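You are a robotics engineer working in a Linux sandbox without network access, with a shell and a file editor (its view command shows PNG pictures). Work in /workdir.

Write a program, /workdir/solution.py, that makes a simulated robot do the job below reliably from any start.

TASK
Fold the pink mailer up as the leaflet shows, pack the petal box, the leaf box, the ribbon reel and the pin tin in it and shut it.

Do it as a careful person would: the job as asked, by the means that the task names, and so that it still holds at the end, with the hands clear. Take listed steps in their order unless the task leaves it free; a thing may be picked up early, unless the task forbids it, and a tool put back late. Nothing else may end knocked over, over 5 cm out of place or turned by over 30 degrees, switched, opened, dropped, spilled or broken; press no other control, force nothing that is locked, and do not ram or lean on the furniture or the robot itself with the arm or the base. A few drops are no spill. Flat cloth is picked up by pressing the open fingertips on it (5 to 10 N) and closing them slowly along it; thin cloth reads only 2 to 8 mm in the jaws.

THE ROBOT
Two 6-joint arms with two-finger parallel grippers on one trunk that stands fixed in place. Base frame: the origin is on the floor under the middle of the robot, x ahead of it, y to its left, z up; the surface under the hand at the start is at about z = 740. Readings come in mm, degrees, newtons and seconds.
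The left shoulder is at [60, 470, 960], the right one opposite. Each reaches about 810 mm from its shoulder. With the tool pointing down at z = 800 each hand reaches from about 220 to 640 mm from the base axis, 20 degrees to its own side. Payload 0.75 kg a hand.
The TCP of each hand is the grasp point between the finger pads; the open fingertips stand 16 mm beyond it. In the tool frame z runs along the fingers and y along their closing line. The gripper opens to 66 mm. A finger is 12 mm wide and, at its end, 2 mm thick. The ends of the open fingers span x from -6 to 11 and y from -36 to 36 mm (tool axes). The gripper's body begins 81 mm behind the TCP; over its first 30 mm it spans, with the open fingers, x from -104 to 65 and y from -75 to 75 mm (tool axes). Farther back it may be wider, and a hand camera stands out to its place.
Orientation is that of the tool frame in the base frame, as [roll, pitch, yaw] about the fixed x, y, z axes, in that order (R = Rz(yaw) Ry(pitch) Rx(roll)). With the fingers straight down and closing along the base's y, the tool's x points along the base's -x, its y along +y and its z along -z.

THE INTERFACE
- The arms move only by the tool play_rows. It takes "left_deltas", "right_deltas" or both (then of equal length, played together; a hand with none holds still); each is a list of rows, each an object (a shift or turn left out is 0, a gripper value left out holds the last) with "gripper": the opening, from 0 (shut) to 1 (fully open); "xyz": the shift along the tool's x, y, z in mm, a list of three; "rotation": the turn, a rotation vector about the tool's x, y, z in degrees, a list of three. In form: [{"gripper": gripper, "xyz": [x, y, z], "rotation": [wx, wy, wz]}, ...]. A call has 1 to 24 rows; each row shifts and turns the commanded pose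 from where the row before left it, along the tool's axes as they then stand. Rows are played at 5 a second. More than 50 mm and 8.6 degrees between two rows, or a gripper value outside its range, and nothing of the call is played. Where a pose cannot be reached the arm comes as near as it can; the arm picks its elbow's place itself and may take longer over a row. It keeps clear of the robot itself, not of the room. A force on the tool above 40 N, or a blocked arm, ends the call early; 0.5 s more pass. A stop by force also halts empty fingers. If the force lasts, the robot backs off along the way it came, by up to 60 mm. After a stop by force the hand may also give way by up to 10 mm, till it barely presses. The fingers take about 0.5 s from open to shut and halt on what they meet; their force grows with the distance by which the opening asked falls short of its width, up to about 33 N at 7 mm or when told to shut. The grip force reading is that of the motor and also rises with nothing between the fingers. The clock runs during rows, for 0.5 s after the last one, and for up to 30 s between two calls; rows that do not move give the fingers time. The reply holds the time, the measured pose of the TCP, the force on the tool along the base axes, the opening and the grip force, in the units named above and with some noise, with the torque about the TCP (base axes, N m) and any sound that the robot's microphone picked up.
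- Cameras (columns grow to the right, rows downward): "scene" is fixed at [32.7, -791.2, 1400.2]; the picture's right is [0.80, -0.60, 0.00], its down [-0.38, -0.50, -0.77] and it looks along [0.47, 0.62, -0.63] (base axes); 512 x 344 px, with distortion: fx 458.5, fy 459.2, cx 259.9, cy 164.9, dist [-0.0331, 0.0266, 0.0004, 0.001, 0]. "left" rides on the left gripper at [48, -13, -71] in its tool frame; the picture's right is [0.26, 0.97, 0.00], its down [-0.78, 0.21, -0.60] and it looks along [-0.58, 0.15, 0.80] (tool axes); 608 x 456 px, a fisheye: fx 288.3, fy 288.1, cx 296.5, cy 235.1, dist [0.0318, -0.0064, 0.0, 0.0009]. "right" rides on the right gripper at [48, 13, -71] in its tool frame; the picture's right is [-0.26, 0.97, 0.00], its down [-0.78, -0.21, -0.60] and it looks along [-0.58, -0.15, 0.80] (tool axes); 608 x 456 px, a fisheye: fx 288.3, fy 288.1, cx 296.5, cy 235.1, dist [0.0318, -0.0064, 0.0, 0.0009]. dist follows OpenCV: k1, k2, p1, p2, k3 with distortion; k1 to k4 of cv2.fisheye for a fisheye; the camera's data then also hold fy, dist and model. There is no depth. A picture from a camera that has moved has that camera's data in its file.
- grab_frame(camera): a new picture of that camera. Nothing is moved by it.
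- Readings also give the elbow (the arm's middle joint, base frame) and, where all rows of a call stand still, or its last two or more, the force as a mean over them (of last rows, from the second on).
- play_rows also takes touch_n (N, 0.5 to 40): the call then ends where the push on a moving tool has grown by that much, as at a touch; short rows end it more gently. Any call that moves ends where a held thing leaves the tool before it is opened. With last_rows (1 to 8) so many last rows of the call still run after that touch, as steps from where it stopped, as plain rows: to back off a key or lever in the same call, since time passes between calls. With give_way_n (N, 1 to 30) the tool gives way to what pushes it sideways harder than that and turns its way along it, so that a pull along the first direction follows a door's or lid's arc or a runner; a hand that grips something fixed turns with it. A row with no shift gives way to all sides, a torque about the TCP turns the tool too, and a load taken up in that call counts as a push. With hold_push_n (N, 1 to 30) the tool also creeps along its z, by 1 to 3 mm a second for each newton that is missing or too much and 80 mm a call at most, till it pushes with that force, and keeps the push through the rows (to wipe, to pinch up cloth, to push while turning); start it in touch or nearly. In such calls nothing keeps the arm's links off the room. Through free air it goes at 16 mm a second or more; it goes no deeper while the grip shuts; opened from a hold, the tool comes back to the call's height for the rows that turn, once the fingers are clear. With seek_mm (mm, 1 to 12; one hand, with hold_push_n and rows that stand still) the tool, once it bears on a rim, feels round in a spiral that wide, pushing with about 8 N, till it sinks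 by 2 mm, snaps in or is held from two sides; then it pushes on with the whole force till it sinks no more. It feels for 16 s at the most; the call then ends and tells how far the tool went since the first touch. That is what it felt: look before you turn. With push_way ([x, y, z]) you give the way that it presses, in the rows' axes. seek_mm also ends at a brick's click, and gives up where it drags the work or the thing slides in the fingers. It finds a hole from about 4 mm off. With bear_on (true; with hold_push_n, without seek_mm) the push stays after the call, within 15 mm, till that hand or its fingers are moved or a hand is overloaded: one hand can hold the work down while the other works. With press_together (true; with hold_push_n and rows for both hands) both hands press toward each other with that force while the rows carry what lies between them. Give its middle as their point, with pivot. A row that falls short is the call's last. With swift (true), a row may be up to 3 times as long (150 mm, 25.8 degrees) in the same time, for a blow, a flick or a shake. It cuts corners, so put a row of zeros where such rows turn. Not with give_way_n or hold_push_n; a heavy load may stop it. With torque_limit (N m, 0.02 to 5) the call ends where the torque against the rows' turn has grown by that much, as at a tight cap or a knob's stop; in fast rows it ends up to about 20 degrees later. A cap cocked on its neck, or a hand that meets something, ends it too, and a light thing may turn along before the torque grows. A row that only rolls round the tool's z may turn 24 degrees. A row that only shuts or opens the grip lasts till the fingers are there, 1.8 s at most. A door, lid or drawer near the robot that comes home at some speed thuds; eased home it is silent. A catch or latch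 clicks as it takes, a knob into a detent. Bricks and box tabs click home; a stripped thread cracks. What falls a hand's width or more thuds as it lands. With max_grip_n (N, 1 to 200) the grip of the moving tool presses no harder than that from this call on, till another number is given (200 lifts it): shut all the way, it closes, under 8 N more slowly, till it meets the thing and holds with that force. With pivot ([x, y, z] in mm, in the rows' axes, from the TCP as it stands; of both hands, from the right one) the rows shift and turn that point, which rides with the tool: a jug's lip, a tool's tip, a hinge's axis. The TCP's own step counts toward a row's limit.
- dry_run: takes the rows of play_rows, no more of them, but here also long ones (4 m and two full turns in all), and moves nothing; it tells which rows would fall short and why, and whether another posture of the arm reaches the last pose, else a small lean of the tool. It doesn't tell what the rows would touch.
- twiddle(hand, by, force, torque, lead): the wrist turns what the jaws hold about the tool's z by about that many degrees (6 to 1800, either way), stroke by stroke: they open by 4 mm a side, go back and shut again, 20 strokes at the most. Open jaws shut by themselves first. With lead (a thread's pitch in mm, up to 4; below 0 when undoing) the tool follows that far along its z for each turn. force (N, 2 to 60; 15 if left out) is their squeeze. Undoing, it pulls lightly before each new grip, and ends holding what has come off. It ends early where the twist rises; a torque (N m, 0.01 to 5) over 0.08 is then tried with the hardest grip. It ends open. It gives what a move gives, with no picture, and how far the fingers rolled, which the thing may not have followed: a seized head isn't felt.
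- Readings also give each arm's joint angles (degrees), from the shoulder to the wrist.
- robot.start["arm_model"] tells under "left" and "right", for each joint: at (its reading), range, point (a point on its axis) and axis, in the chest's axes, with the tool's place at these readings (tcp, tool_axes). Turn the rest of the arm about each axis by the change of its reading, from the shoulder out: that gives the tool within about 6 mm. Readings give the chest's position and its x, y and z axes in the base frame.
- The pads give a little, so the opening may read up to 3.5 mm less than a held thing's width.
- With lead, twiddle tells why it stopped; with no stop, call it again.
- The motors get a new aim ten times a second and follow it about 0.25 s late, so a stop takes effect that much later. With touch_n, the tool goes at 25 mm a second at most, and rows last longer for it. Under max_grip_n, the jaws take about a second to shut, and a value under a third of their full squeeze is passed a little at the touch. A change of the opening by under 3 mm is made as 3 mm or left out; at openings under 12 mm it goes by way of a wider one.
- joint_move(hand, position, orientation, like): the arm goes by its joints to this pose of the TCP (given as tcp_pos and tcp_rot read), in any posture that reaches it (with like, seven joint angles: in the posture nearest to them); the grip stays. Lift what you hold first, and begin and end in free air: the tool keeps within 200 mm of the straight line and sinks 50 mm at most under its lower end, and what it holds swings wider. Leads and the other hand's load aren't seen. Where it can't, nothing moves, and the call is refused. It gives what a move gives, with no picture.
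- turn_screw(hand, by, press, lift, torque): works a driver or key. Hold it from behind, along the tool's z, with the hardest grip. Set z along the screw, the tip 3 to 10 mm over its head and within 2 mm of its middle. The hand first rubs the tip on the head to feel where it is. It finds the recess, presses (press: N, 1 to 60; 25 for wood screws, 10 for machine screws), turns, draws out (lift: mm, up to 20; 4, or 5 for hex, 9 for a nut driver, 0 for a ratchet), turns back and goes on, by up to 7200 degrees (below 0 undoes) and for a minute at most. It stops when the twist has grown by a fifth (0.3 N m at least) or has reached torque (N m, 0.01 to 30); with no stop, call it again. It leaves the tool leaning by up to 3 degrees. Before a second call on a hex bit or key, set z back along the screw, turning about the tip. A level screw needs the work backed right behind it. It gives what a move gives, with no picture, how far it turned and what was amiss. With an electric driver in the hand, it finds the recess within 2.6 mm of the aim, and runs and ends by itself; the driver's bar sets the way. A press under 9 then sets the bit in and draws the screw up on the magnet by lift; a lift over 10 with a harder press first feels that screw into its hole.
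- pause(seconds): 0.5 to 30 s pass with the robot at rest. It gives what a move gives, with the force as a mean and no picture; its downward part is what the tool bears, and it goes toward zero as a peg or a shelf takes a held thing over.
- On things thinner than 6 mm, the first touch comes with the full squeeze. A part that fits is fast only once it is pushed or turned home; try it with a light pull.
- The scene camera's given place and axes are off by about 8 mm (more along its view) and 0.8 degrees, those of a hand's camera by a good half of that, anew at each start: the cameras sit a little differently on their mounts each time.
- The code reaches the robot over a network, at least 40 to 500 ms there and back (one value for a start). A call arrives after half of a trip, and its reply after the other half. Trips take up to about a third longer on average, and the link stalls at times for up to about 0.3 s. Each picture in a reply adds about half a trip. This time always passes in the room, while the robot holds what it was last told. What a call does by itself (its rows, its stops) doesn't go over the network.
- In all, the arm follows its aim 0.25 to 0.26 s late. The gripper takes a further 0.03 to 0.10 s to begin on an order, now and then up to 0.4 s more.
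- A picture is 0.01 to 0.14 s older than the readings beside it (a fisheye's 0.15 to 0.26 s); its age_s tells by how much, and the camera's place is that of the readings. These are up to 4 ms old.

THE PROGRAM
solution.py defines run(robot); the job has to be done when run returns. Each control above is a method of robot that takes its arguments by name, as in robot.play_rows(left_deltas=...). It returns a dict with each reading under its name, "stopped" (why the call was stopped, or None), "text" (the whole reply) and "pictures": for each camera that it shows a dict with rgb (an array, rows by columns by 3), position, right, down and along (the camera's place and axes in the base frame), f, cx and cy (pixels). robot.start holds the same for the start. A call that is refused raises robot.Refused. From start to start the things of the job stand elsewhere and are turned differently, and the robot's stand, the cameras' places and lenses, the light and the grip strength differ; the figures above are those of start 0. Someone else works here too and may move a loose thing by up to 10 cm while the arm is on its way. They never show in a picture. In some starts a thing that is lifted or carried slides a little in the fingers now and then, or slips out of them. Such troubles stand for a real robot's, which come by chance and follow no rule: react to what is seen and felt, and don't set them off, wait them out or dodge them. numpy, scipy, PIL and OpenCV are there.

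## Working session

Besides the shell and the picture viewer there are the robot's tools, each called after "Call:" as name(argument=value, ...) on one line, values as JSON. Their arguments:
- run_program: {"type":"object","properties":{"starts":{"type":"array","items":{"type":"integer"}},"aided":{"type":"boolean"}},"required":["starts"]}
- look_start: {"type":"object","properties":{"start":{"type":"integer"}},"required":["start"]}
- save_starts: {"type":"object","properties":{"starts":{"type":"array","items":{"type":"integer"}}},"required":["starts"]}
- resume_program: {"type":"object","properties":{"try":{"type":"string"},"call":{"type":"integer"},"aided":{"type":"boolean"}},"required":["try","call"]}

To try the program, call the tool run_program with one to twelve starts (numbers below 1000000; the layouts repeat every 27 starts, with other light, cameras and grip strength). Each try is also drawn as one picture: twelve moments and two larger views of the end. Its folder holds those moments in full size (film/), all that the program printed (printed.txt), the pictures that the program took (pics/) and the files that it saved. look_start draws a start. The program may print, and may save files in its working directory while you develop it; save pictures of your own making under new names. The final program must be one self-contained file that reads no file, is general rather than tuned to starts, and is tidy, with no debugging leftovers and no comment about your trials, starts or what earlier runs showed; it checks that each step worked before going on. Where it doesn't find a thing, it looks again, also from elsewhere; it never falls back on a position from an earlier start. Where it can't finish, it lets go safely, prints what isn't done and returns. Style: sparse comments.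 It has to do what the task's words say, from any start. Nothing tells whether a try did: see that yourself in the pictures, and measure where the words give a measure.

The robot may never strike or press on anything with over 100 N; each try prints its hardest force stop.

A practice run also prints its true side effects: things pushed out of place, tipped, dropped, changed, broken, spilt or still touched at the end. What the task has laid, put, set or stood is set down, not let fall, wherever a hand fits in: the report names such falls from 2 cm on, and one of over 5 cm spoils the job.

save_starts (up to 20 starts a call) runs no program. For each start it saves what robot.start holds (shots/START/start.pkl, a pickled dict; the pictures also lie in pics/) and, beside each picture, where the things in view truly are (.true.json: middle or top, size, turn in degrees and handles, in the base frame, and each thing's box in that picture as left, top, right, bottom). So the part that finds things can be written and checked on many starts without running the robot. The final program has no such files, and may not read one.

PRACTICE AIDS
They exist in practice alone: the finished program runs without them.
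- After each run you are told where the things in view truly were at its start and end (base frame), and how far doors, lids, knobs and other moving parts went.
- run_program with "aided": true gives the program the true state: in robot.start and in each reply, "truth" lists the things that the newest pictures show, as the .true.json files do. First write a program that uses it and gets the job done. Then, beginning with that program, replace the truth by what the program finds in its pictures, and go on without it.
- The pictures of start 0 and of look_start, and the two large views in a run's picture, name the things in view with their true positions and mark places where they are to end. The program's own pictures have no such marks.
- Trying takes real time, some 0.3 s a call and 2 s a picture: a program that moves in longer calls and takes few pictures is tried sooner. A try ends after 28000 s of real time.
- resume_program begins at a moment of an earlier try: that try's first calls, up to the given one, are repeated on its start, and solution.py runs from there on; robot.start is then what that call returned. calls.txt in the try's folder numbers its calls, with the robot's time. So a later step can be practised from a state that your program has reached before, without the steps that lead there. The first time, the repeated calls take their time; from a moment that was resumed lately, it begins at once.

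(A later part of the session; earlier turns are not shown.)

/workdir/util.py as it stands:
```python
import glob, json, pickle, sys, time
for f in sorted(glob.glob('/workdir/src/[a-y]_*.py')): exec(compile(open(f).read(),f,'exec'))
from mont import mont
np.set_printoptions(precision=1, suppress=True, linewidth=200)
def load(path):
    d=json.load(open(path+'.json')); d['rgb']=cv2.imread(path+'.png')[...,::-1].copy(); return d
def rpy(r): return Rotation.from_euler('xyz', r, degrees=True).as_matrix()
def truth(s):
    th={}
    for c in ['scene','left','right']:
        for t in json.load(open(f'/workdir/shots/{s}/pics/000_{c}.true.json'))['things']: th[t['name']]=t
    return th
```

```bash
cd /workdir && for f in dev cal lib job0 f1 f2 f3 e18 e19 e20 e21 e22; do echo "#### $f"; cat exp/$f.py; done; cat plan.py build.py
```

```text
#### dev


# ---- development harness
import pickle, base64, zlib
np.set_printoptions(precision=1, suppress=True, linewidth=200)
class Counted:
    def __init__(s, robot, n=0):
        s._r=robot; s.n=n; s.start=robot.start; s.Refused=robot.Refused; s.truth={}; s.note(robot.start); s.log=[]
    def note(s, r):
        for t in r.get('truth') or []: s.truth[t['name'].replace('pink mailer ','')]=t
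    def __getattr__(s, name):
        if name.startswith('_'): raise AttributeError(name)
        def call(**kw):
            r=getattr(s._r,name)(**kw); s.n+=1; s.note(r)
            extra={k:v for k,v in r.items() if not k.startswith(('left','right','chest')) and k not in ('stopped','text','time_s','truth','pictures','taken','stops so far')}
            if extra: print('   [%d]'%s.n, extra)
            return r
        return call
SHORT={'front wall':'F','back wall':'B','lid':'L','tuck flap':'T'}
for _s in HANDS:
    for _k,_v in {'front ear':'fe','back ear':'be','outer wall':'o','wall top':'t','inner wall':'i','lid wing':'w'}.items(): SHORT[_s+' '+_k]=_s[0].upper()+_v
MUTE=set()
def tline(body):
    T=body.robot.truth; now={t['name'].replace('pink mailer ','') for t in body.reply.get('truth') or []}
    m=T.get('pink mailer')
    return ('' if m is None else "M%.0f,%.0f,%.0f %.0f t%.0f "%(*m['centre'],m['yaw'],m['tilt']))+' '.join("%s=%.1f"%(v,T[k]["now"]) for k,v in SHORT.items() if k in now and abs(T[k]['now'])>2 and v not in MUTE)
def show(body, arm, tag='', m=None):
    p,R=arm.pose(); t,Rt=arm.target()
    f=(lambda v:v) if m is None else (lambda v:v@m.R)
    print(f"[{body.robot.n}] {tag} {arm.hand[0]} p",p if m is None else m.local(p),'e',f(p-t),'F',f(arm.force),'w',arm.width,'|',tline(body))
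def save(name, body, *rest):
    r=body.robot; reply=body.reply; body.robot=None; body.reply=None
    pickle.dump((r.n,r.truth,body,rest),open(f'ck_{name}.pkl','wb')); body.robot=r; body.reply=reply; print('checkpoint',name,'call',r.n)
class _U(pickle.Unpickler):
    def find_class(s, mod, name):
        return globals()[name] if name in ('Body','Arm','Mailer','Job','Camera','Thing','Droop','Mover') else super().find_class(mod,name)
def restore(robot):
    import io
    n,truth,body,rest=_U(io.BytesIO(zlib.decompress(base64.b64decode(CK)))).load()
    body.robot=Counted(robot,n); body.robot.truth={**truth,**body.robot.truth}; body.reply=robot.start
    if 'left_tcp_pos' in robot.start: body.take(robot.start)
    return (body,)+tuple(rest)
import sys as _sys, types as _types
_m=_sys.modules.setdefault('devmod',_types.ModuleType('devmod'))
for _c in ('Body','Arm','Mailer','Job','Camera','Thing','Droop','Mover'):
    if _c in globals(): globals()[_c].__module__='devmod'; setattr(_m,_c,globals()[_c])
#### cal
DOWN=frame(-EZ,x=-EX)
def calibrate(body):
    arms=[body.left,body.right]
    for a in arms: body.jump(a,a.joints_for(vec(300,380*a.side,980),DOWN))
    sc,blank=match_blank([body.picture('scene')],range(-180,180,4),(350,0),200)
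    C=[]
    for a in arms:
        s=a.side; y=blank[1]*0.5; own=[]
        for p,z,x in [([380,30*s,880],[0.2,-0.3*s,-1],[-1,0,0]),([330,0,850],[0.2,-0.3*s,-1],[-1,s,0]),([320,20*s,815],[0.0,-0.7*s,-1],[0,s,0]),([300,50*s,830],[0,0,-1],[1,s,0]),([290,50*s,830],[-0.25,0,-1],[-1,0,0]),
                      ([330,120*s,810],[0,0.1*s,-1],[-1,-0.6*s,0]),([370,80*s,830],[0.6,0,-1],[-1,0,0])]:
            q=a.joints_for(vec(*p)+y*EY,frame(z,x=x))
            if q is None: print('skip',p); continue
            body.play({a:a.swing(q,200)},rest=1,free=True)
            own.append(body.picture(a.hand))
        print('mount res',fit_mount(a,own))
        for c in own:
            a.place_camera(c,c.q)
            if align_camera(c,blank): C.append(c)
        body.play({a:a.swing(a.joints_for(vec(300,380*a.side,940),DOWN),200)},free=True)
    mounts=[a.mount for a in arms]
    blank,res=fit_arms(arms,C,blank,mounts); np.set_printoptions(precision=2); print('blank',blank,res,len(C),[(a.offset,a.mount[0]-m[0]) for a,m in zip(arms,mounts)])
    np.set_printoptions(precision=1); pickle.dump((C,blank,mounts),open('calpics.pkl','wb')) if False else 0
    return Mailer(*blank)
#### lib
def tool(m,z,y=None,x=None):
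    return m.R@frame(z,x=x,y=y)
def go(body,a,p,R,grip=None,up=70,speed=180):
    q=a.joints_for(p+[0,0,up],R,None)
    if q is None: raise Failed('no reach %s'%p)
    body.play({a:a.swing(q,speed,grip)},free=True)
def rise(body,a,dz=80,grip=None):
    p,R=a.pose(); body.play({a:a.line([(a.target()[0],None)],push=[0,0,0])+[]}); body.move(a,a.target()[0]+[0,0,dz],grip=grip)
def hold(body,m,a,x,y,R,f=12):
    go(body,a,m.at(x,y,30),R,0); body.move(a,m.at(x,y,12),free=True); body.settle(a,within=2)
    body.move(a,m.at(x,y,3),speed=30); body.play({a:a.stay(3,push=[0,0,-f])}); show(body,a,'hold',m)
class Arc:
    """hinge point h, outward dir u (flat), up dir n; finger = trailing finger corner"""
    def __init__(s,body,a,m,h,u,tilt,w,xdir):
        s.body,s.a,s.m=body,a,m; s.h=m.at(*h); s.u=m.R@vec(*u); s.n=EZ; s.xdir=m.R@vec(*xdir); s.set(tilt,w)
    def set(s,tilt,w):
        s.R=frame(-s.u*sin(tilt)-s.n*cos(tilt),x=s.xdir); s.w=w; y=s.R[:,1]; s.off=y*np.sign(y@s.u)*w/2
    def uz(s,u,z): return s.h+s.u*u+s.n*z-s.off
    def pol(s,th,r,t=0): return s.uz(r*cos(th)+t*sin(th),r*sin(th)-t*cos(th))
    def rad(s,th): return s.u*cos(th)+s.n*sin(th)
    def sh(s,tag):
        d=s.a.pose()[0]+s.off-s.h; h=vec(d@s.u,d@s.n); print('[%d]'%s.body.robot.n,tag,h,'th %.1f r %.1f'%(heading(h),norm(h)),'F',s.a.force@s.m.R,s.a.width,tline(s.body))
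    def pry(s,r,ths,f=5):
        body,a=s.body,s.a
        go(body,a,s.uz(r+5,20),s.R,s.w); print(a.q)
        body.move(a,s.uz(r+5,5),free=True); body.settle(a)
        body.move(a,s.uz(r+5,-1),speed=20,push=-3*EZ); s.sh('down')
        body.move(a,s.pol(0,r,0.8),speed=20,push=-s.u*f-EZ); s.sh('push')
        for th in ths:
            body.move(a,s.pol(th,r,0.8),speed=30,push=-s.rad(th)*f); s.sh(th)
        body.move(a,s.pol(th,r+10),speed=40,push=[0,0,0]); s.sh('off')
    def path(s,pts,speed=50,each=False):
        if each:
            for p in pts: s.body.play({s.a:s.a.line([(s.pol(*p),s.R)],speed,s.w)}); s.sh(p)
        else: s.body.play({s.a:s.a.line([(s.pol(*p),s.R) for p in pts],speed,s.w)}); s.sh(pts[-1])
def dry(body,a,poses):
    rows=[]; c=a.command
    for p,R in poses:
        n=(p-R@TIP,R); rows.append({'xyz':(c[1].T@(n[0]-c[0])).tolist(),'rotation':rotvec(c[1].T@n[1]).tolist()}); c=n
    return body.robot._r.dry_run(**{a.hand+'_deltas':rows})
def now(body,name): return body.robot.truth[LONG[name]]['now']
def pry2(j,A,r,f,ths,name,travel=True):
    body,a=A.body,A.a
    if travel: j.travel(a,A.uz(r+5,45),A.R,A.w)
    body.move(a,A.uz(r+5,6),A.R,free=True); body.settle(a)
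    body.move(a,A.uz(r+5,-2),speed=20,push=-2.5*EZ)
    body.move(a,A.uz(r-1,-1.6),speed=20,push=-A.u*f-1.5*EZ); A.sh('push')
    d=a.pose()[0]+A.off-A.h; r=d@A.u; z=d[2]
    for th in ths:
        body.move(a,A.pol(th,r,-z),speed=40,push=-A.rad(th)*f); A.sh(th)
        if now(body,name)<2 and th>10:
            body.move(a,A.pol(th,r+10),speed=40,push=[0,0,0]); return None
    return r
def anchor_pry(j,a,h,u,xdir,r,name,N=22,tilts=(-4,-10,-17,-24,-30),w=57,G=200,t0=3.2):
    body,m=j.body,j.mailer; h=m.at(*h); u=m.R@vec(*u); xdir=m.R@vec(*xdir)
    Rt=lambda t:frame(-u*sin(t)-EZ*cos(t),x=xdir)
    out=lambda R:R[:,1]*np.sign(R[:,1]@u)
    def sh(tag):
        p,R=a.pose(); o=out(R)*a.width/2
        print('[%d]'%body.robot.n,tag,'lead',vec((p-o-h)@u,(p-o-h)[2]),'trail',vec((p+o-h)@u,(p+o-h)[2]),'F',vec(a.force@u,a.force@np.cross(EZ,u),a.force[2]),a.width,body.reply[a.hand+'_grasp_force'],tline(body))
    c=h+u*(r+4-33)
    j.travel(a,c+EZ*45,Rt(t0),66); print(a.q)
    body.move(a,c+EZ*7,free=True); body.settle(a)
    body.move(a,c-EZ*1,speed=20,push=-3*EZ); body.play({a:a.stay(3,push=-N*EZ)}); sh('down')
    body.play({a:a.stay(3,grip=w)},max_grip_n=G); sh('squeeze')
    lead=a.target()[0]-out(Rt(t0))*a.width/2
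    for t in tilts:
        t1=np.degrees(np.arcsin(-a.target()[1][:,2]@u))
        body.play({a:a.line([(lead+out(Rt(k))*a.width/2,Rt(k)) for k in np.linspace(t1,t,3)[1:]],40)}); sh(t)
    body.play({a:a.stay(3,grip=66)},max_grip_n=200); sh('open')
    body.play({a:a.stay(3,push=[0,0,0])}); body.move(a,a.target()[0]+EZ*30); sh('up')
#### job0
SIZES={'petal box':(70,48,18),'leaf box':(66,36,17),'ribbon reel':(50,50,18),'pin tin':(43,43,17)}
LONG={'front':'front wall','back':'back wall','lid':'lid','flap':'tuck flap'}
for _s in HANDS:
    for _k,_v in {'front ear':'front ear','back ear':'back ear','outer':'outer wall','top':'wall top','inner':'inner wall','wing':'lid wing'}.items(): LONG[_s+' '+_k]=_s+' '+_v
class Job(Mover):
    def sync(s,bias=(2,0,-0.3)):
        T=s.body.robot.truth; t=T['pink mailer']
        s.mailer.state.update(x=t['centre'][0]+bias[0],y=t['centre'][1]+bias[1],yaw=t['yaw']+bias[2])
        for k,v in LONG.items():
            if v in T: s.mailer.state[k]=T[v]['now']
    def carry(s,arm,name,to,yaw):
        b=s.body; t=b.robot.truth[name]; p=vec(t['centre'][0]+2,t['centre'][1],TABLE+5); w=SIZES[name][1]
        a=t['yaw'] if 'box' in name else 180
        best=min((a,a+180),key=lambda a:abs(arm.joints_for(p,frame(-EZ,x=[cos(a),sin(a),0]))[5]))
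        R=frame(-EZ,x=[cos(best),sin(best),0]); s.travel(arm,p+EZ*50,R,66); b.move(arm,p+EZ*20,free=True); b.settle(arm); b.move(arm,p,speed=40)
        b.play({arm:arm.stay(3,grip=0)},max_grip_n=8); show(b,arm,'grasp'); print(b.reply[arm.hand+'_grasp_force'])
        b.move(arm,p+EZ*50); s.travel(arm,vec(*to,TABLE+55),R); b.move(arm,vec(*to,TABLE+12)); b.move(arm,vec(*to,TABLE+3),speed=20)
        b.play({arm:arm.stay(3,grip=66)},max_grip_n=200); b.move(arm,vec(*to,TABLE+60))
    def drag(s,pl,pr,goal,f=5):
        b,m=s.body,s.mailer; a0=vec(*[m.state[k] for k in ('x','y','yaw')]); pts={s.left:pl,s.right:pr}
        Rs={a:leaning(EY*a.side,25,-EX) for a in s.arms}
        for a in s.arms: s.press(a,m.at(*pts[a],3),Rs[a],f); show(b,a,'press',m)
        n=12; plans={a:[] for a in s.arms}
        for a in s.arms: plans[a]=a.line([(Mailer(*(a0+(vec(*goal)-a0)*(i+1)/n)).at(*pts[a],2),Rs[a]) for i in range(n)],1000)
        b.play({a:[x for x in plans[a][:n] for _ in (0,1)]+plans[a][n:] for a in s.arms})
        for a in s.arms: show(b,a,'dragged')
        b.play({a:a.stay(2,push=[0,0,0]) for a in s.arms}); b.play({a:a.line([(a.target()[0]+EZ*50,None)]) for a in s.arms})
def adopt(body,m):
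    j=Job.__new__(Job); j.body=body; j.arms=j.left,j.right=body.left,body.right; j.mailer=m; j.things={}; j.table_edge=195; j.leaflet=650
    return j
#### f1
def fsh(j,a,c,tag):
    p,R=a.pose(); body=j.body; z=c.plane(c.origin-R[:,2]); psi=heading(z); o=c.ray(psi-90)*a.width/2; t=c.plane(p+o)
    print('[%d]'%body.robot.n,tag,'in',c.plane(p-o),'out',t,'th %.0f r %.0f psi %.0f ax %.0f'%(heading(t),norm(t),psi,(p-c.origin)@c.axis),'F',vec(a.force@c.out,a.force@c.axis,a.force@c.up),a.width,body.reply[a.hand+'_grasp_force'],tline(body))
def pry_poses(c,r,lean):
    anchor=c.at(0,r+4-OPEN,-1.4)
    return [(anchor+c.ray(a-90)*OPEN/2,c.tool(a)) for a in (87,90+lean/2,90+lean)]
def best_crease(j,a,name,alongs,plan):
    opts=[Crease(j.mailer,name,al,cam) for al in alongs for cam in (1,-1)]
    sc=[ease(a,plan(c)) for c in opts]; max(sc)<0 and print(name,np.array(sc))
    return opts[int(np.argmax(sc))]
def pry(j,a,name,alongs,r,lean,N=14,G=8,n=4):
    body=j.body; c=best_crease(j,a,name,alongs,lambda c:pry_poses(c,r,lean)); p,R=pry_poses(c,r,lean)[0]
    j.travel(a,p+EZ*45,R,OPEN); body.move(a,p+EZ*6,free=True); body.settle(a)
    body.move(a,p-EZ*1.5,speed=20,push=-3*EZ); side=np.sign(R[:,1]@c.out); a.lever=-side*15
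    body.play({a:a.stay(3,push=-N*EZ)}); fsh(j,a,c,'down')
    body.play({a:a.stay(3,grip=50)},max_grip_n=G); fsh(j,a,c,'squeeze')
    w=a.width; anchor=a.target()[0]-c.ray(-3)*w/2; a.lever=-side*w/2; last=87
    for t in np.linspace(87,90+lean,n+1)[1:]:
        body.play({a:a.line([(anchor+c.ray(k-90)*w/2,c.tool(k)) for k in np.linspace(last,t,4)[1:]],50)}); fsh(j,a,c,'%.0f'%t); last=t
    body.play({a:a.stay(2,push=-3*EZ)})
    body.play({a:a.stay(3,grip=OPEN)},max_grip_n=200); fsh(j,a,c,'open')
    body.play({a:a.stay(2,push=np.zeros(3))}); a.lever=0
    body.move(a,a.target()[0]+c.ray(last-30)*45); fsh(j,a,c,'up')
def drag(s,pl,pr,goal,f=10):
    b,m=s.body,s.mailer; a0=vec(*[m.state[k] for k in ('x','y','yaw')]); pts={s.left:pl,s.right:pr}
    Rs={a:leaning(EY*a.side,25,-EX) for a in s.arms}
    for a in s.arms: s.press(a,m.at(*pts[a],3),Rs[a],f)
    n=12; plans={}
    for a in s.arms:
        path=[Mailer(*(a0+(vec(*goal)-a0)*i/n)).at(*pts[a],2) for i in range(n+1)]
        plans[a]=[]
        for u,v in zip(path,path[1:]):
            for t in (0.5,1): plans[a].append((a.joints_for(u+(v-u)*t,Rs[a],a.aim),0,-EZ*f+unit(v-u)*f*0.3))
    b.play(plans,rest=1)
    for a in s.arms: show(b,a,'dragged')
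    b.play({a:a.stay(2,push=[0,0,0]) for a in s.arms}); b.play({a:a.line([(a.target()[0]+EZ*50,None)]) for a in s.arms})
def lat(body,a):
    p,R=a.reading; M=vec(*body.reply[a.hand+'_moment'])+np.cross(R[:,2]*0.1997,a.force)
    return np.cross(M,R[:,2])/0.2157
_fsh=fsh
def fsh(j,a,c,tag):
    p,R=a.pose(); body=j.body; z=c.plane(c.origin-R[:,2]); psi=heading(z); o=c.ray(psi-90)*a.width/2; t=c.plane(p+o); L=lat(body,a)
    print('[%d]'%body.robot.n,tag,'in',c.plane(p-o),'out',t,'th %.1f r %.0f psi %.0f ax %.0f'%(heading(t),norm(t),psi,(p-c.origin)@c.axis),'Fz %.0f'%a.force[2],'lat',vec(L@c.ray(psi-90),L@c.axis),a.width,body.reply[a.hand+'_grasp_force'],tline(body))
def pry(j,a,name,alongs,r,leans,N=18,G=10,speed=100):
    body=j.body; c=best_crease(j,a,name,alongs,lambda c:pry_poses(c,r,30)); p,R=pry_poses(c,r,30)[0]
    j.travel(a,p+EZ*45,R,OPEN); body.move(a,p+EZ*6,free=True); body.settle(a)
    body.move(a,p-EZ*1.5,speed=20,push=-3*EZ); side=np.sign(R[:,1]@c.out); a.lever=-side*15
    body.play({a:a.stay(3,push=-N*EZ)})
    body.play({a:a.stay(8,grip=50)},max_grip_n=G); fsh(j,a,c,'squeeze')
    w=a.width; anchor=a.target()[0]-c.ray(-3)*w/2; a.lever=-side*w/2; last=87
    for t in leans:
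        t+=90
        if t==last: body.play({a:a.stay(20)})
        else: body.play({a:[(a.joints_for(anchor+c.ray(k-90)*w/2,c.tool(k),a.aim),a.grip,a.push) for k in np.linspace(last,t,1+int(np.ceil(abs(t-last)/7)))[1:]]},rest=1)
        fsh(j,a,c,'%.0f'%t); last=t
    body.play({a:a.stay(2,push=-3*EZ)})
    body.play({a:a.stay(3,grip=OPEN)},max_grip_n=200)
    body.play({a:a.stay(2,push=np.zeros(3))}); a.lever=0
    body.move(a,a.target()[0]+c.ray(last-30)*45); fsh(j,a,c,'up')
def pry(j,a,name,alongs,r,lean,N=17,G=12):
    body=j.body; c=best_crease(j,a,name,alongs,lambda c:pry_poses(c,r,lean)); p,R=pry_poses(c,r,lean)[0]
    j.travel(a,p+EZ*45,R,OPEN); body.move(a,p+EZ*6,free=True); body.settle(a)
    side=np.sign(R[:,1]@c.out); w=r+4.5
    body.move(a,p-EZ*2,speed=20,push=-4*EZ)
    body.play({a:[s for g in np.linspace(OPEN,w,4)[1:] for s in a.stay(1,grip=g)]},rest=1); fsh(j,a,c,'closed')
    a.lever=-side*15; body.play({a:a.stay(3,push=-N*EZ)})
    body.play({a:a.stay(4,grip=w-9)},max_grip_n=G); fsh(j,a,c,'squeeze')
    w=a.width; anchor=a.target()[0]-c.ray(-3)*w/2; a.lever=-side*w/2
    body.play({a:[(a.joints_for(anchor+c.ray(k-90)*w/2,c.tool(k),a.aim),a.grip,-EZ*(N-(k-87)*0.1)) for k in np.linspace(87,90+lean,2+int(lean/6))[1:]]},rest=1)
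    fsh(j,a,c,'lifted'); ok=a.width>a.grip+1
    body.play({a:a.stay(3,grip=OPEN)},max_grip_n=200); fsh(j,a,c,'open')
    body.play({a:a.stay(2,push=np.zeros(3))}); a.lever=0
    body.move(a,a.target()[0]+c.ray(70)*45); fsh(j,a,c,'up')
    return ok
def pry(j,a,name,alongs,r,lean,N=15,G=10):
    body=j.body; c=best_crease(j,a,name,alongs,lambda c:pry_poses(c,r,lean)); p,R=pry_poses(c,r,lean)[0]
    j.travel(a,p+EZ*45,R,OPEN); body.move(a,p+EZ*6,free=True); body.settle(a)
    side=np.sign(R[:,1]@c.out); w=r+6
    body.move(a,p-EZ*2,speed=20,push=-3*EZ)
    body.play({a:[s for g in np.linspace(OPEN,w,3)[1:] for s in a.stay(1,grip=g)]},rest=1)
    a.lever=-side*20; body.play({a:a.stay(3,push=-N*EZ-c.out*1.5)})
    body.play({a:a.stay(6,grip=w-14)},max_grip_n=G); fsh(j,a,c,'squeeze')
    w=a.width; anchor=a.target()[0]-c.ray(-3)*w/2; a.lever=-side*w/2
    body.play({a:[(a.joints_for(anchor+c.ray(k-90)*w/2,c.tool(k),a.aim),a.grip,a.push) for k in np.linspace(87,90+lean,2+int(lean/1.2))[1:]]},rest=10)
    fsh(j,a,c,'lifted'); ok=a.width>w-4.5
    body.play({a:a.stay(3,grip=OPEN)},max_grip_n=200)
    body.play({a:a.stay(2,push=np.zeros(3))}); a.lever=0
    body.move(a,a.target()[0]+c.ray(70)*45); fsh(j,a,c,'up')
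    return ok
#### f2
def lp(j,x,y,z,lean,cam):
    m=j.mailer; lean=vec(*lean,0); a=norm(lean)
    return m.at(x,y,z),leaning(m.R@lean if a else EX,a,m.R@vec(*cam,0))
def msh(j,a,tag):
    m=j.mailer; p,R=a.pose(); body=j.body
    print('[%d]'%body.robot.n,tag,a.hand[0],m.local(p),'e',(p-a.target()[0])@m.R,'lat',lat(body,a)@m.R,'Fz %.0f'%a.force[2],'w',a.width,'|',tline(body))
def sweep_front(j,a,h,top=160,psi=52,w=30):
    body,m=j.body,j.mailer
    j.press(h,*lp(j,0,15,3,(0,42),(1,0)),16)
    c=best_crease(j,a,'front',(-30,30),lambda c:[c.outer_finger(c.at(t,43),psi,w) for t in (5,90,160)]); th=m.state['front']
    E=lambda t:c.at(t,53.2,1.4); f=c.ray(psi-5.6); d=(c.plane(E(th))[1]+0.5)/f[2]; low=E(th)-f*d
    j.travel(a,*c.outer_finger(E(th)+c.out*15+EZ*35,psi,w),grip=w)
    body.move(a,*c.outer_finger(low+c.out*10,psi,w),free=True); body.settle(a)
    body.move(a,*c.outer_finger(low,psi,w),speed=30,push=-c.out*2); fsh(j,a,c,'in')
    body.play({a:a.line([c.outer_finger(E(t)-f*k,psi,w) for t,k in ((th+8,d+1),(28,(d+13)/2),(42,12))],30,push=c.ray(120)*2)}); fsh(j,a,c,42)
    arc=lambda t0,t1:[c.outer_finger(c.at(t,41,1.4),psi,w) for t in np.linspace(t0,t1,2+int(abs(t1-t0)/12))[1:]]
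    last=42
    for t in (100,135,top):
        body.play({a:a.line(arc(last,t),50,push=c.ray(t+90)*min(t*0.06,8))},rest=3); fsh(j,a,c,t); last=t
    body.take(body.robot.pause(seconds=30)); fsh(j,a,c,'held')
    body.play({a:a.line(arc(top,70),50,push=[0,0,0])}); body.move(a,a.target()[0]+c.ray(60)*40); fsh(j,a,c,'off')
    j.withdraw(h,EZ*45+m.R[:,1]*20)
def lift_lid(j,a,h,top=158,psi_top=55):
    body,m=j.body,j.mailer; s=h.side
    j.press(h,*lp(j,-45*s,-12,3,(-14*s,-14),(s,0)),16); msh(j,h,'hold')
    k=best_crease(j,a,'flap',(0,),lambda c:[c.outer_finger(c.at(a,45),b,30) for a,b in ((5,60),(90,100))]); th=m.state['flap']; w=30
    c=Crease(m,'back',0); c.camera=k.camera
    E=k.at(th,47.8,1.4); f=k.ray(60-5.6)
    j.travel(a,*k.outer_finger(E+c.out*15+EZ*35,60,w),grip=w)
    low=E-f*(k.plane(E)[1]-0.5)/f[2]
    body.move(a,*k.outer_finger(low+c.out*10,60,w),free=True); body.settle(a)
    body.move(a,*k.outer_finger(low-c.out*2,60,w),speed=30)
    body.play({a:a.line([c.outer_finger(c.at(t,r,1.4),psi,w) for t,r,psi in ((6,196,52),(12,190,42),(18,175,36),(21,150,33),(22,122,32))],50)})
    body.play({a:a.line([(c.at(24,122),c.tool(30))],30,grip=0)},rest=3); fsh(j,a,c,'pinch')
    P=lambda t:(c.at(t,53)+c.ray(min(t,psi_top))*69,c.tool(min(t,psi_top)))
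    arc=lambda t0,t1:[P(t) for t in np.linspace(t0,t1,2+int(abs(t1-t0)/10))[1:]]
    last=24
    for t in (55,90,130,top):
        body.play({a:a.line(arc(last,t),40,push=c.ray(t+90)*min(t*0.06,8)-c.ray(t)*2)},rest=3); fsh(j,a,c,t); last=t
    body.take(body.robot.pause(seconds=30)); fsh(j,a,c,'held')
    body.play({a:a.line(arc(top,90),40,push=[0,0,0])},rest=1); fsh(j,a,c,'back')
    body.play({a:a.stay(3,grip=60)}); body.move(a,a.target()[0]+c.ray(psi_top-5)*100); fsh(j,a,c,'out')
    j.withdraw(h,EZ*70)
def carry_box(j,a,goal):
    body,m=j.body,j.mailer; s=a.side
    G=lambda z:lp(j,-55*s,-55.5,z,(-28*s,0),(s,0))
    p,R=G(22); j.travel(a,p-R[:,2]*60,R,grip=35); body.move(a,p-R[:,2]*15,free=True); body.settle(a); body.move(a,p,speed=40)
    body.play({a:a.stay(4,grip=0)}); msh(j,a,'pinch')
    a0=vec(*[m.state[k] for k in ('x','y','yaw')]); path=[G(42)]
    for t in np.linspace(0,1,9)[1:]:
        m.state.update(zip(('x','y','yaw'),a0+(vec(*goal)-a0)*t)); path.append(G(42))
    body.play({a:a.line(path,60)},free=True); msh(j,a,'carried'); body.settle(a)
    body.move(a,*G(22),speed=30,push=-3*EZ); body.play({a:a.stay(3,push=-12*EZ)}); msh(j,a,'set')
#### f3
def look(j):
    j.body.picture('scene'); j.sync(); print('   look',tline(j.body))
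def sname(a): return a.hand+' '
def fold_ear(j,a,end,hold=0):
    body,m=j.body,j.mailer; s=-a.side; e=1 if end=='back' else -1; name=a.hand+' '+end+' ear'
    def P(t,r=40,z=13,back=0):
        lean=vec(s*np.interp(t,(-30,90,170),(38,22,0)),-e*np.interp(t,(80,170),(0,22)))
        x,y=85+r*cos(t),54.5-r*sin(t)
        p,R=lp(j,s*x,e*y,z,lean,(-s,0)); return p-R[:,2]*back,R
    t0=m.state[name]-28
    j.travel(a,*P(t0,back=60),grip=0); body.move(a,*P(t0,back=12),free=True); body.settle(a,within=2); body.move(a,*P(t0),speed=40)
    arc=lambda u,v:[P(t) for t in np.linspace(u,v,2+int(abs(v-u)/15))[1:]]
    last=t0
    for t in (20,90,140,175):
        body.play({a:a.line(arc(last,t),50,push=m.R@vec(-s*sin(t),-e*cos(t),0)*np.clip(t/50,1,3.5))},rest=2); msh(j,a,'%s %d'%(end,t)); last=t
    if hold: body.take(body.robot.pause(seconds=hold)); msh(j,a,'held')
    body.play({a:a.line(arc(last,120),50,push=[0,0,0])}); body.move(a,a.target()[0]+EZ*60); msh(j,a,'off')
def roll_side(j,a,h):
    body,m=j.body,j.mailer; s=-a.side
    c=Crease(m,a.hand+' outer',0); c.camera=-m.R[:,1]
    def I(u,z,psi,w): return c.origin+c.out*u+c.up*z+c.ray(psi-90)*w/2,c.tool(psi)
    def O(u,z,psi,w): return c.outer_finger(c.origin+c.out*u+c.up*z,psi,w)
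    p0,R0=h.target()
    j.travel(a,*I(135,40,48,0),grip=0); body.move(a,*I(130,3,48,0),free=True); body.settle(a,within=2)
    body.play({h:h.stay(2,push=[0,0,0])}); body.move(h,p0+EZ*25,rot(c.axis*4)@R0,speed=40); msh(j,h,'lifted')
    body.move(a,*I(92,3,48,0),speed=50); body.move(a,*I(90,22,48,0),speed=50); fsh(j,a,c,'under')
    body.move(h,p0,R0,speed=30,push=-3*EZ); body.play({h:h.stay(3,push=-12*EZ)}); msh(j,h,'set')
    def go(path,tag,push=(0,0),speed=45):
        body.play({a:a.follow([(p,w,c.out*push[0]+c.up*push[1]) for p,w in path],speed)},rest=2); tag and fsh(j,a,c,tag)
    go([(I(92*cos(t),92*sin(t),48,0),0) for t in (25,40,55,70)],0,(-1,1))
    go([(I(12,89,48,0),0),(I(-8,86,48,20),20)],0,(-2,0))
    go([(O(3,42,48,42),42)],'fork',(-2,-1))
    go([(O(3,42,p,w),w) for p,w in ((58,34),(66,30))],'66',(-1,-5))
    go([(O(3,38,p,w),w) for p,w in ((78,32),(90,32))],'90',(0,-6))
    go([(O(2,30,90,28),28),(O(2,26,90,22),22)],'down',(0,-6))
    go([(O(1.4,24,90,14),14)],'14',(0,-6))
    return c,go,O
def trim_back(j,a):
    body,m=j.body,j.mailer; s=-a.side
    c=Crease(m,'back',84*s); b=m.state['back']; Rt=frame(-EZ,x=-m.R[:,1])
    P=lambda t:c.at(t,28,-32)
    j.travel(a,P(b)+EZ*50,Rt,35); body.move(a,P(b)+EZ*20,free=True); body.settle(a); body.move(a,P(b),speed=40)
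    body.play({a:a.stay(3,grip=0)})
    body.move(a,P(92),speed=20,push=c.ray(230)*7,rest=4); msh(j,a,'trim')
    body.play({a:a.stay(2,push=[0,0,0])}); body.play({a:a.stay(3,grip=25)}); body.move(a,a.target()[0]+EZ*60); msh(j,a,'  free')
#### e18
def look(j):
    j.body.picture('scene'); j.sync(); print('   look',tline(j.body))
def run(robot):
    body,m=restore(robot); L,R=body.left,body.right; j=adopt(body,m); j.sync()
    sweep_front(j,L,R); j.sync(); j.park(R); look(j)
    lift_lid(j,R,L); j.sync(); m.state.update(lid=-45); j.park(R); look(j); save('p5',body,m)
    carry_box(j,L,(380,0,-90)); look(j); save('p6',body,m)
#### e19
def run(robot):
    body,m=restore(robot); L,R=body.left,body.right; j=adopt(body,m); j.sync(); m.state['right back ear']=-30
    fold_ear(j,R,'back'); j.sync(); fold_ear(j,R,'front',10); j.sync(); j.park(R); look(j); save('p7',body,m)
#### e20
def run(robot):
    body,m=restore(robot); L,R=body.left,body.right; j=adopt(body,m); j.sync()
    c=Crease(m,'back',82); b=m.state['back']; Rt=frame(-EZ,x=m.R[:,1])
    P=lambda t:c.at(t,28,-32)
    j.travel(R,P(b)+EZ*50,Rt,30); body.move(R,P(b)+EZ*20,free=True); body.settle(R); body.move(R,P(b),speed=40)
    for t in (84,93,80,93):
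        body.play({R:R.stay(3,grip=0)})
        body.move(R,P(t),speed=20,push=c.ray(t+140)*2,rest=3); msh(j,R,t)
        body.play({R:R.stay(3,grip=25,push=[0,0,0])}); msh(j,R,'  free'); body.move(R,P(now(body,'back')))
    body.move(R,R.target()[0]+EZ*60); j.sync()
    roll_side(j,R,L); j.sync(); look(j); save('p8',body,m)
#### e21
def run(robot):
    body,m=restore(robot); L,R=body.left,body.right; j=adopt(body,m); j.sync()
    roll_side(j,R,L); j.sync(); look(j); save('p8',body,m)
#### e22
def run(robot):
    body,m=restore(robot); L,R=body.left,body.right; j=adopt(body,m); j.sync(); MUTE.update(('Lfe','Lbe','L','T'))
    trim_back(j,R); j.sync()
    c,go,O=roll_side(j,R,L); save('p7b',body,m)
    body.play({R:R.stay(5,grip=0)},max_grip_n=12); fsh(j,R,c,'shut')
    for f in (12,18): body.play({R:R.stay(5,push=-f*EZ)}); fsh(j,R,c,f)
    body.play({R:R.stay(3,push=[0,0,0])}); body.play({R:R.stay(3,grip=30)},max_grip_n=200); fsh(j,R,c,'open')
    body.move(R,R.target()[0]+EZ*70); fsh(j,R,c,'up'); j.sync(); save('p8',body,m)
from util import *
import types
class FakeArm(Arm):
    def __init__(s,hand): s.hand,s.side,s.offset=hand,SIDE[hand],np.zeros(6)
L,R=FakeArm('left'),FakeArm('right')
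def apart(a,wa,b,wb): return min(min(gaps(a,wa,hand_points(b,wb))),min(gaps(b,wb,hand_points(a,wa))))
def mk(x,y,yaw,**k):
    m=Mailer(x,y,yaw); m.state.update({n.replace('_',' '):v for n,v in k.items()}); return m
def low(p,w): 
    P=hand_points(p,w); return P[:len(CASING_POINTS),2].min()-TABLE
import sys, glob, base64, zlib, os
src=''.join(open(f).read() for f in sorted(glob.glob('/workdir/src/[a-y]_*.py')))
if len(sys.argv)>1:
    src+=open('/workdir/exp/dev.py').read()
    for a in sys.argv[1:]:
        if a.endswith('.pkl'): src+='\nCK=%r\n'%base64.b64encode(zlib.compress(open(a,'rb').read())).decode()
        else: src+='\n'+open(a).read()
else: src+=open('/workdir/src/z_run.py').read()
compile(src,'solution.py','exec'); open('/workdir/solution.py','w').write(src)
```

View /workdir/start0/pics/000_scene.png

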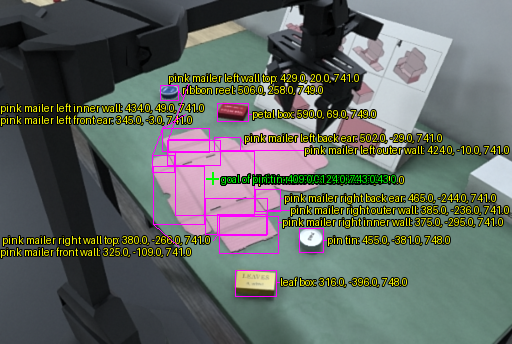

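```bash
cd /workdir && ls runs/037_start17 runs/037_start17/* v | head -80; cat runs/037_start17/printed.txt; cat runs/036_start17/printed.txt; cat util.py mont.py
```

```text
runs/037_start17/calls.txt
runs/037_start17/ck_p7b.pkl
runs/037_start17/ck_p8.pkl
runs/037_start17/film.png
runs/037_start17/printed.txt
runs/037_start17/solution.py

runs/037_start17:
calls.txt
ck_p7b.pkl
ck_p8.pkl
film
film.png
pics
printed.txt
solution.py

runs/037_start17/film:
00_516s.png
01_516s.png
02_516s.png
03_516s.png
04_516s.png
05_545s.png
06_545s.png
07_574s.png
08_574s.png
09_574s.png
10_577s.png
11_577s.png

runs/037_start17/pics:
274_scene.json
274_scene.png

v:
a.png
b.png
[234] trim r [85.4 19.8 29.3] e [ 1.4 -1.8  1. ] lat [ 0.8 11.5  0.2] Fz 1 w 2.0 | M381,5,741 -93 t0 F=89.1 B=89.5 Rfe=103.4 Rbe=91.6
[237]   free r [84.9 21.4 86.4] e [ 0.9 -0.1 -1.9] lat [-1.8  1.1  0. ] Fz -3 w 24.8 | M382,6,742 -92 t0 F=88.7 B=86.9 Rfe=103.4 Rbe=90.1
[241] lifted l [-46.9 -61.8  44.3] e [-0.3 -0.4 -2.7] lat [1.1 4.1 0.6] Fz -4 w 1.8 | M377,1,760 -89 t10 F=80.8 B=85.5
[243] under in [96.7 19.3] out [96.7 19.3] th 11.3 r 99 psi 48 ax -7 Fz -4 lat [ 3.7 -4.8] 0.0 25.5 M379,6,759 -89 t10 F=81.5 Rfe=103.3 Rbe=90.1 Ro=6.3 Rt=5.2 Ri=4.6
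[245] set l [-50.6 -60.4  21.1] e [-4.1  1.  -0.9] lat [ 2.  -4.3  1.1] Fz 18 w 2.0 | M379,7,742 -89 t0 F=89.9 Rfe=103.3 Rbe=90.1 Ro=17.8 Rt=9.0 Ri=8.0
[248] fork in [-29.5  72.5] out [ 1.5 44.1] th 88.0 r 44 psi 47 ax -0 Fz 5 lat [1.  3.1] 42.1 1.8 M379,6,741 -89 t0 F=89.7 Rfe=106.3 Rbe=99.6 Ro=91.0 Rt=47.7 Ri=12.9
[249] 66 in [-23.9  52.4] out [ 4.1 39.9] th 84.1 r 40 psi 66 ax 0 Fz 4 lat [1.8 1.1] 30.7 0.8 M379,6,742 -89 t0 F=89.7 Rfe=103.4 Rbe=94.6 Ro=89.1 Rt=89.3 Ri=9.9
[250] 90 in [-28.4  35.8] out [ 2.1 35.6] th 86.7 r 36 psi 90 ax 1 Fz 4 lat [4.6 2.6] 30.5 0.6 M379,6,741 -90 t0 F=89.7 B=85.8 Rfe=98.1 Rbe=95.0 Ro=90.6 Rt=95.6 Ri=35.0
   [251] {'stopped in row 3 (right hand)': 'the held thing left the tool; the commanded pose is now the measured one'}
[252] down in [-18.7  26.5] out [ 1.6 26.5] th 86.6 r 27 psi 90 ax -1 Fz 1 lat [-2.4 -1.7] 20.3 4.7 M380,6,741 -90 t0 F=89.3 B=86.3 Rfe=93.7 Rbe=92.6 Ro=90.4 Rt=97.9 Ri=59.7
[253] 14 in [-16.3  26.8] out [ 2.  26.7] th 85.6 r 27 psi 90 ax -2 Fz -3 lat [-7.3 -3.7] 18.3 19.2 M380,6,742 -90 t0 F=89.2 B=86.3 Rfe=89.4 Rbe=89.6 Ro=88.9 Rt=94.9 Ri=66.0
checkpoint p7b call 253
[254] shut in [-15.8  27.1] out [ 2.5 26.9] th 84.7 r 27 psi 90 ax -1 Fz -4 lat [-6.7 -3.8] 18.3 13.6 M380,6,742 -90 t0 F=89.2 B=86.3 Rfe=89.4 Rbe=89.6 Ro=88.9 Rt=94.5 Ri=66.5
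[255] 12 in [-14.6  26.9] out [ 3.5 26.8] th 82.6 r 27 psi 90 ax -0 Fz 1 lat [-4.9 -2.6] 18.1 12.5 M380,5,742 -90 t0 F=89.0 B=86.3 Rfe=89.4 Rbe=89.4 Ro=88.9 Rt=93.4 Ri=68.1
[256] 18 in [-14.6  27. ] out [ 3.5 26.8] th 82.4 r 27 psi 89 ax -0 Fz 5 lat [-2.9 -1.1] 18.2 12.9 M380,5,742 -90 t0 F=89.0 B=86.3 Rfe=89.4 Rbe=89.4 Ro=88.9 Rt=93.4 Ri=68.1
[258] open in [-22.3  33.8] out [ 7.7 33.4] th 77.0 r 34 psi 89 ax -3 Fz -2 lat [-2.7 -1.5] 30.0 0.8 M380,4,742 -90 t1 F=89.0 B=86.3 Rfe=89.4 Rbe=89.1 Ro=87.5 Rt=86.2 Ri=57.6
[259] up in [-21.4 104.5] out [  8.3 104. ] th 85.5 r 104 psi 89 ax -4 Fz -4 lat [-1.2 -0. ] 29.7 0.0 M380,4,743 -90 t1 F=89.1 Rfe=89.4 Rbe=88.8 Ro=51.7 Rt=55.3 Ri=39.0
checkpoint p8 call 259
[231] lifted l [-47.1 -62.4  44.3] e [-0.5 -1.  -2.7] lat [0.2 4.1 0. ] Fz -5 w 1.8 | M376,1,762 -90 t9 F=82.7 B=75.2 Lfe=-13.2 Lbe=-27.7 Lo=0.8
[233] under in [96.5 20.1] out [96.5 20.1] th 11.8 r 99 psi 48 ax -6 Fz -4 lat [ 2.8 -5.3] 0.0 24.8 M380,6,761 -89 t8 F=83.1 Lfe=-13.2 Lo=0.8 Rfe=103.3 Rbe=94.6 Ro=6.6 Rt=4.8 Ri=4.2
[235] set l [-49.7 -60.9  21.1] e [-3.1  0.6 -0.9] lat [ 4.2 -3.1  2.1] Fz 16 w 2.0 | M379,6,742 -89 t0 F=89.9 Lfe=-13.2 Lo=0.8 Rfe=103.3 Rbe=94.5 Ro=18.2 Rt=9.0 Ri=8.0
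[236] 70 in [30.4 86.8] out [30.4 86.8] th 70.7 r 92 psi 47 ax -1 Fz -4 lat [3.4 0.7] 0.0 24.9 M379,5,742 -89 t0 F=89.5 Lfe=-13.2 Lo=0.8 Rfe=103.3 Rbe=94.5 Ro=67.9 Rt=7.1 Ri=6.1 Rw=1.3
[237] 90 in [-8.9 87.7] out [ 5.5 74.4] th 85.8 r 75 psi 47 ax -0 Fz 3 lat [2.4 3.7] 19.6 0.2 M379,5,742 -90 t0 F=89.5 Lfe=-13.2 Lo=0.8 Rfe=103.3 Rbe=94.5 Ro=91.0 Rt=11.2 Ri=8.9 Rw=1.3
[238] fork in [-33.8  75.9] out [ 1.8 43.4] th 87.7 r 43 psi 48 ax -1 Fz 8 lat [0.1 3.4] 48.2 1.5 M379,5,741 -90 t0 F=89.3 B=76.6 Lfe=-13.2 Lo=0.8 Rfe=111.5 Rbe=95.1 Ro=91.2 Rt=46.3 Ri=13.5
[239] 75 in [-43.2  55.3] out [ 2.8 42.6] th 86.3 r 43 psi 75 ax -1 Fz 4 lat [3.9 2.9] 47.7 0.0 M379,5,742 -90 t0 F=89.3 B=77.7 Lfe=-13.2 Lo=0.8 Rfe=110.9 Rbe=100.3 Ro=91.2 Rt=68.7 Ri=23.4
[240] 90 in [-44.   41.1] out [ 3.7 40.7] th 84.8 r 41 psi 90 ax -1 Fz 3 lat [6.4 3.4] 47.7 0.0 M379,5,741 -90 t0 F=89.3 B=77.9 Lfe=-13.2 Lo=0.8 Rfe=110.3 Rbe=99.2 Ro=91.2 Rt=66.6 Ri=45.7
[241] down in [-28.9  21.4] out [ 3.7 21.3] th 80.2 r 22 psi 90 ax -2 Fz 3 lat [-0.4 -0.6] 32.6 0.6 M379,5,742 -90 t0 F=89.4 B=78.1 Lfe=-13.2 Lo=0.8 Rfe=97.1 Rbe=91.4 Ro=89.3 Rt=58.3 Ri=89.3
   [242] {'stopped in row 4 (right hand)': 'the held thing left the tool; the commanded pose is now the measured one'}
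STOP stopped in row 4 (right hand): the held thing left the tool; the commanded pose is now the measured one []
[242] 20 in [-17.4  21.2] out [ 3.5 21.2] th 80.6 r 21 psi 90 ax -2 Fz 0 lat [0.7 0.9] 20.9 2.7 M379,5,741 -90 t0 F=89.4 B=78.8 Lfe=-13.2 Lo=0.8 Rfe=89.5 Rbe=89.3 Ro=89.2 Rt=53.0 Ri=108.6
[243] 10 in [-8.2 23.1] out [ 2.2 23.1] th 84.5 r 23 psi 90 ax -2 Fz -6 lat [-5.2 -3.4] 10.4 10.4 M380,5,743 -90 t1 F=89.3 B=79.6 Lfe=-13.2 Lo=0.8 Rfe=90.0 Rbe=90.0 Ro=90.5 Rt=54.1 Ri=121.8
[244] shut in [-6.2 23.4] out [ 1.8 23.4] th 85.6 r 23 psi 90 ax -2 Fz -5 lat [-3.4 -1.7] 8.0 31.7 M381,5,743 -90 t1 F=89.4 B=80.3 Lfe=-13.2 Lo=0.8 Rfe=89.9 Rbe=90.0 Ro=90.5 Rt=57.2 Ri=122.1
[245] open in [-20.2  28.6] out [10.  28.1] th 70.3 r 30 psi 89 ax -4 Fz -3 lat [-3.8 -1.8] 30.2 0.6 M381,5,742 -90 t0 F=88.7 B=80.5 Lfe=-13.2 Lo=0.8 Rfe=90.1 Rbe=89.1 Ro=88.5 Rt=49.8 Ri=104.2
[246] up in [-19.8 100.2] out [10.2 99.6] th 84.2 r 100 psi 89 ax -5 Fz -4 lat [-2.3 -0.4] 30.0 0.1 M380,4,743 -90 t1 F=88.9 Lfe=-13.2 Lo=0.8 Rfe=90.1 Rbe=87.9 Ro=51.9 Rt=35.6 Ri=67.7 Rw=1.3
   look M380,4,743 -90 t1 F=88.9 Lfe=-13.2 Lo=0.8 Rfe=90.1 Rbe=87.9 Ro=51.9 Rt=35.6 Ri=67.7 Rw=1.3
checkpoint p8 call 247
import glob, json, pickle, sys, time
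for f in sorted(glob.glob('/workdir/src/[a-y]_*.py')): exec(compile(open(f).read(),f,'exec'))
from mont import mont
np.set_printoptions(precision=1, suppress=True, linewidth=200)
def load(path):
    d=json.load(open(path+'.json')); d['rgb']=cv2.imread(path+'.png')[...,::-1].copy(); return d
def rpy(r): return Rotation.from_euler('xyz', r, degrees=True).as_matrix()
def truth(s):
    th={}
    for c in ['scene','left','right']:
        for t in json.load(open(f'/workdir/shots/{s}/pics/000_{c}.true.json'))['things']: th[t['name']]=t
    return th
import sys, cv2, numpy as np
def mont(files, cols, scale, out, label=True):
    ims=[cv2.imread(f) if isinstance(f,str) else f for f in files]
    h=max(i.shape[0] for i in ims); w=max(i.shape[1] for i in ims)
    H,W=int(h*scale),int(w*scale)
    rows=(len(ims)+cols-1)//cols
    M=np.zeros((rows*H,cols*W,3),np.uint8)
    for k,i in enumerate(ims):
        r=cv2.resize(i,(int(i.shape[1]*scale),int(i.shape[0]*scale)),interpolation=cv2.INTER_CUBIC if scale>1 else cv2.INTER_AREA)
        if label and isinstance(files[k],str): cv2.putText(r,files[k][-28:],(3,12),0,0.4,(0,255,255),1)
        M[(k//cols)*H:(k//cols)*H+r.shape[0],(k%cols)*W:(k%cols)*W+r.shape[1]]=r
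    cv2.imwrite(out,M)
if __name__=='__main__':
    mont(sys.argv[4:],int(sys.argv[2]),float(sys.argv[3]),sys.argv[1])
```

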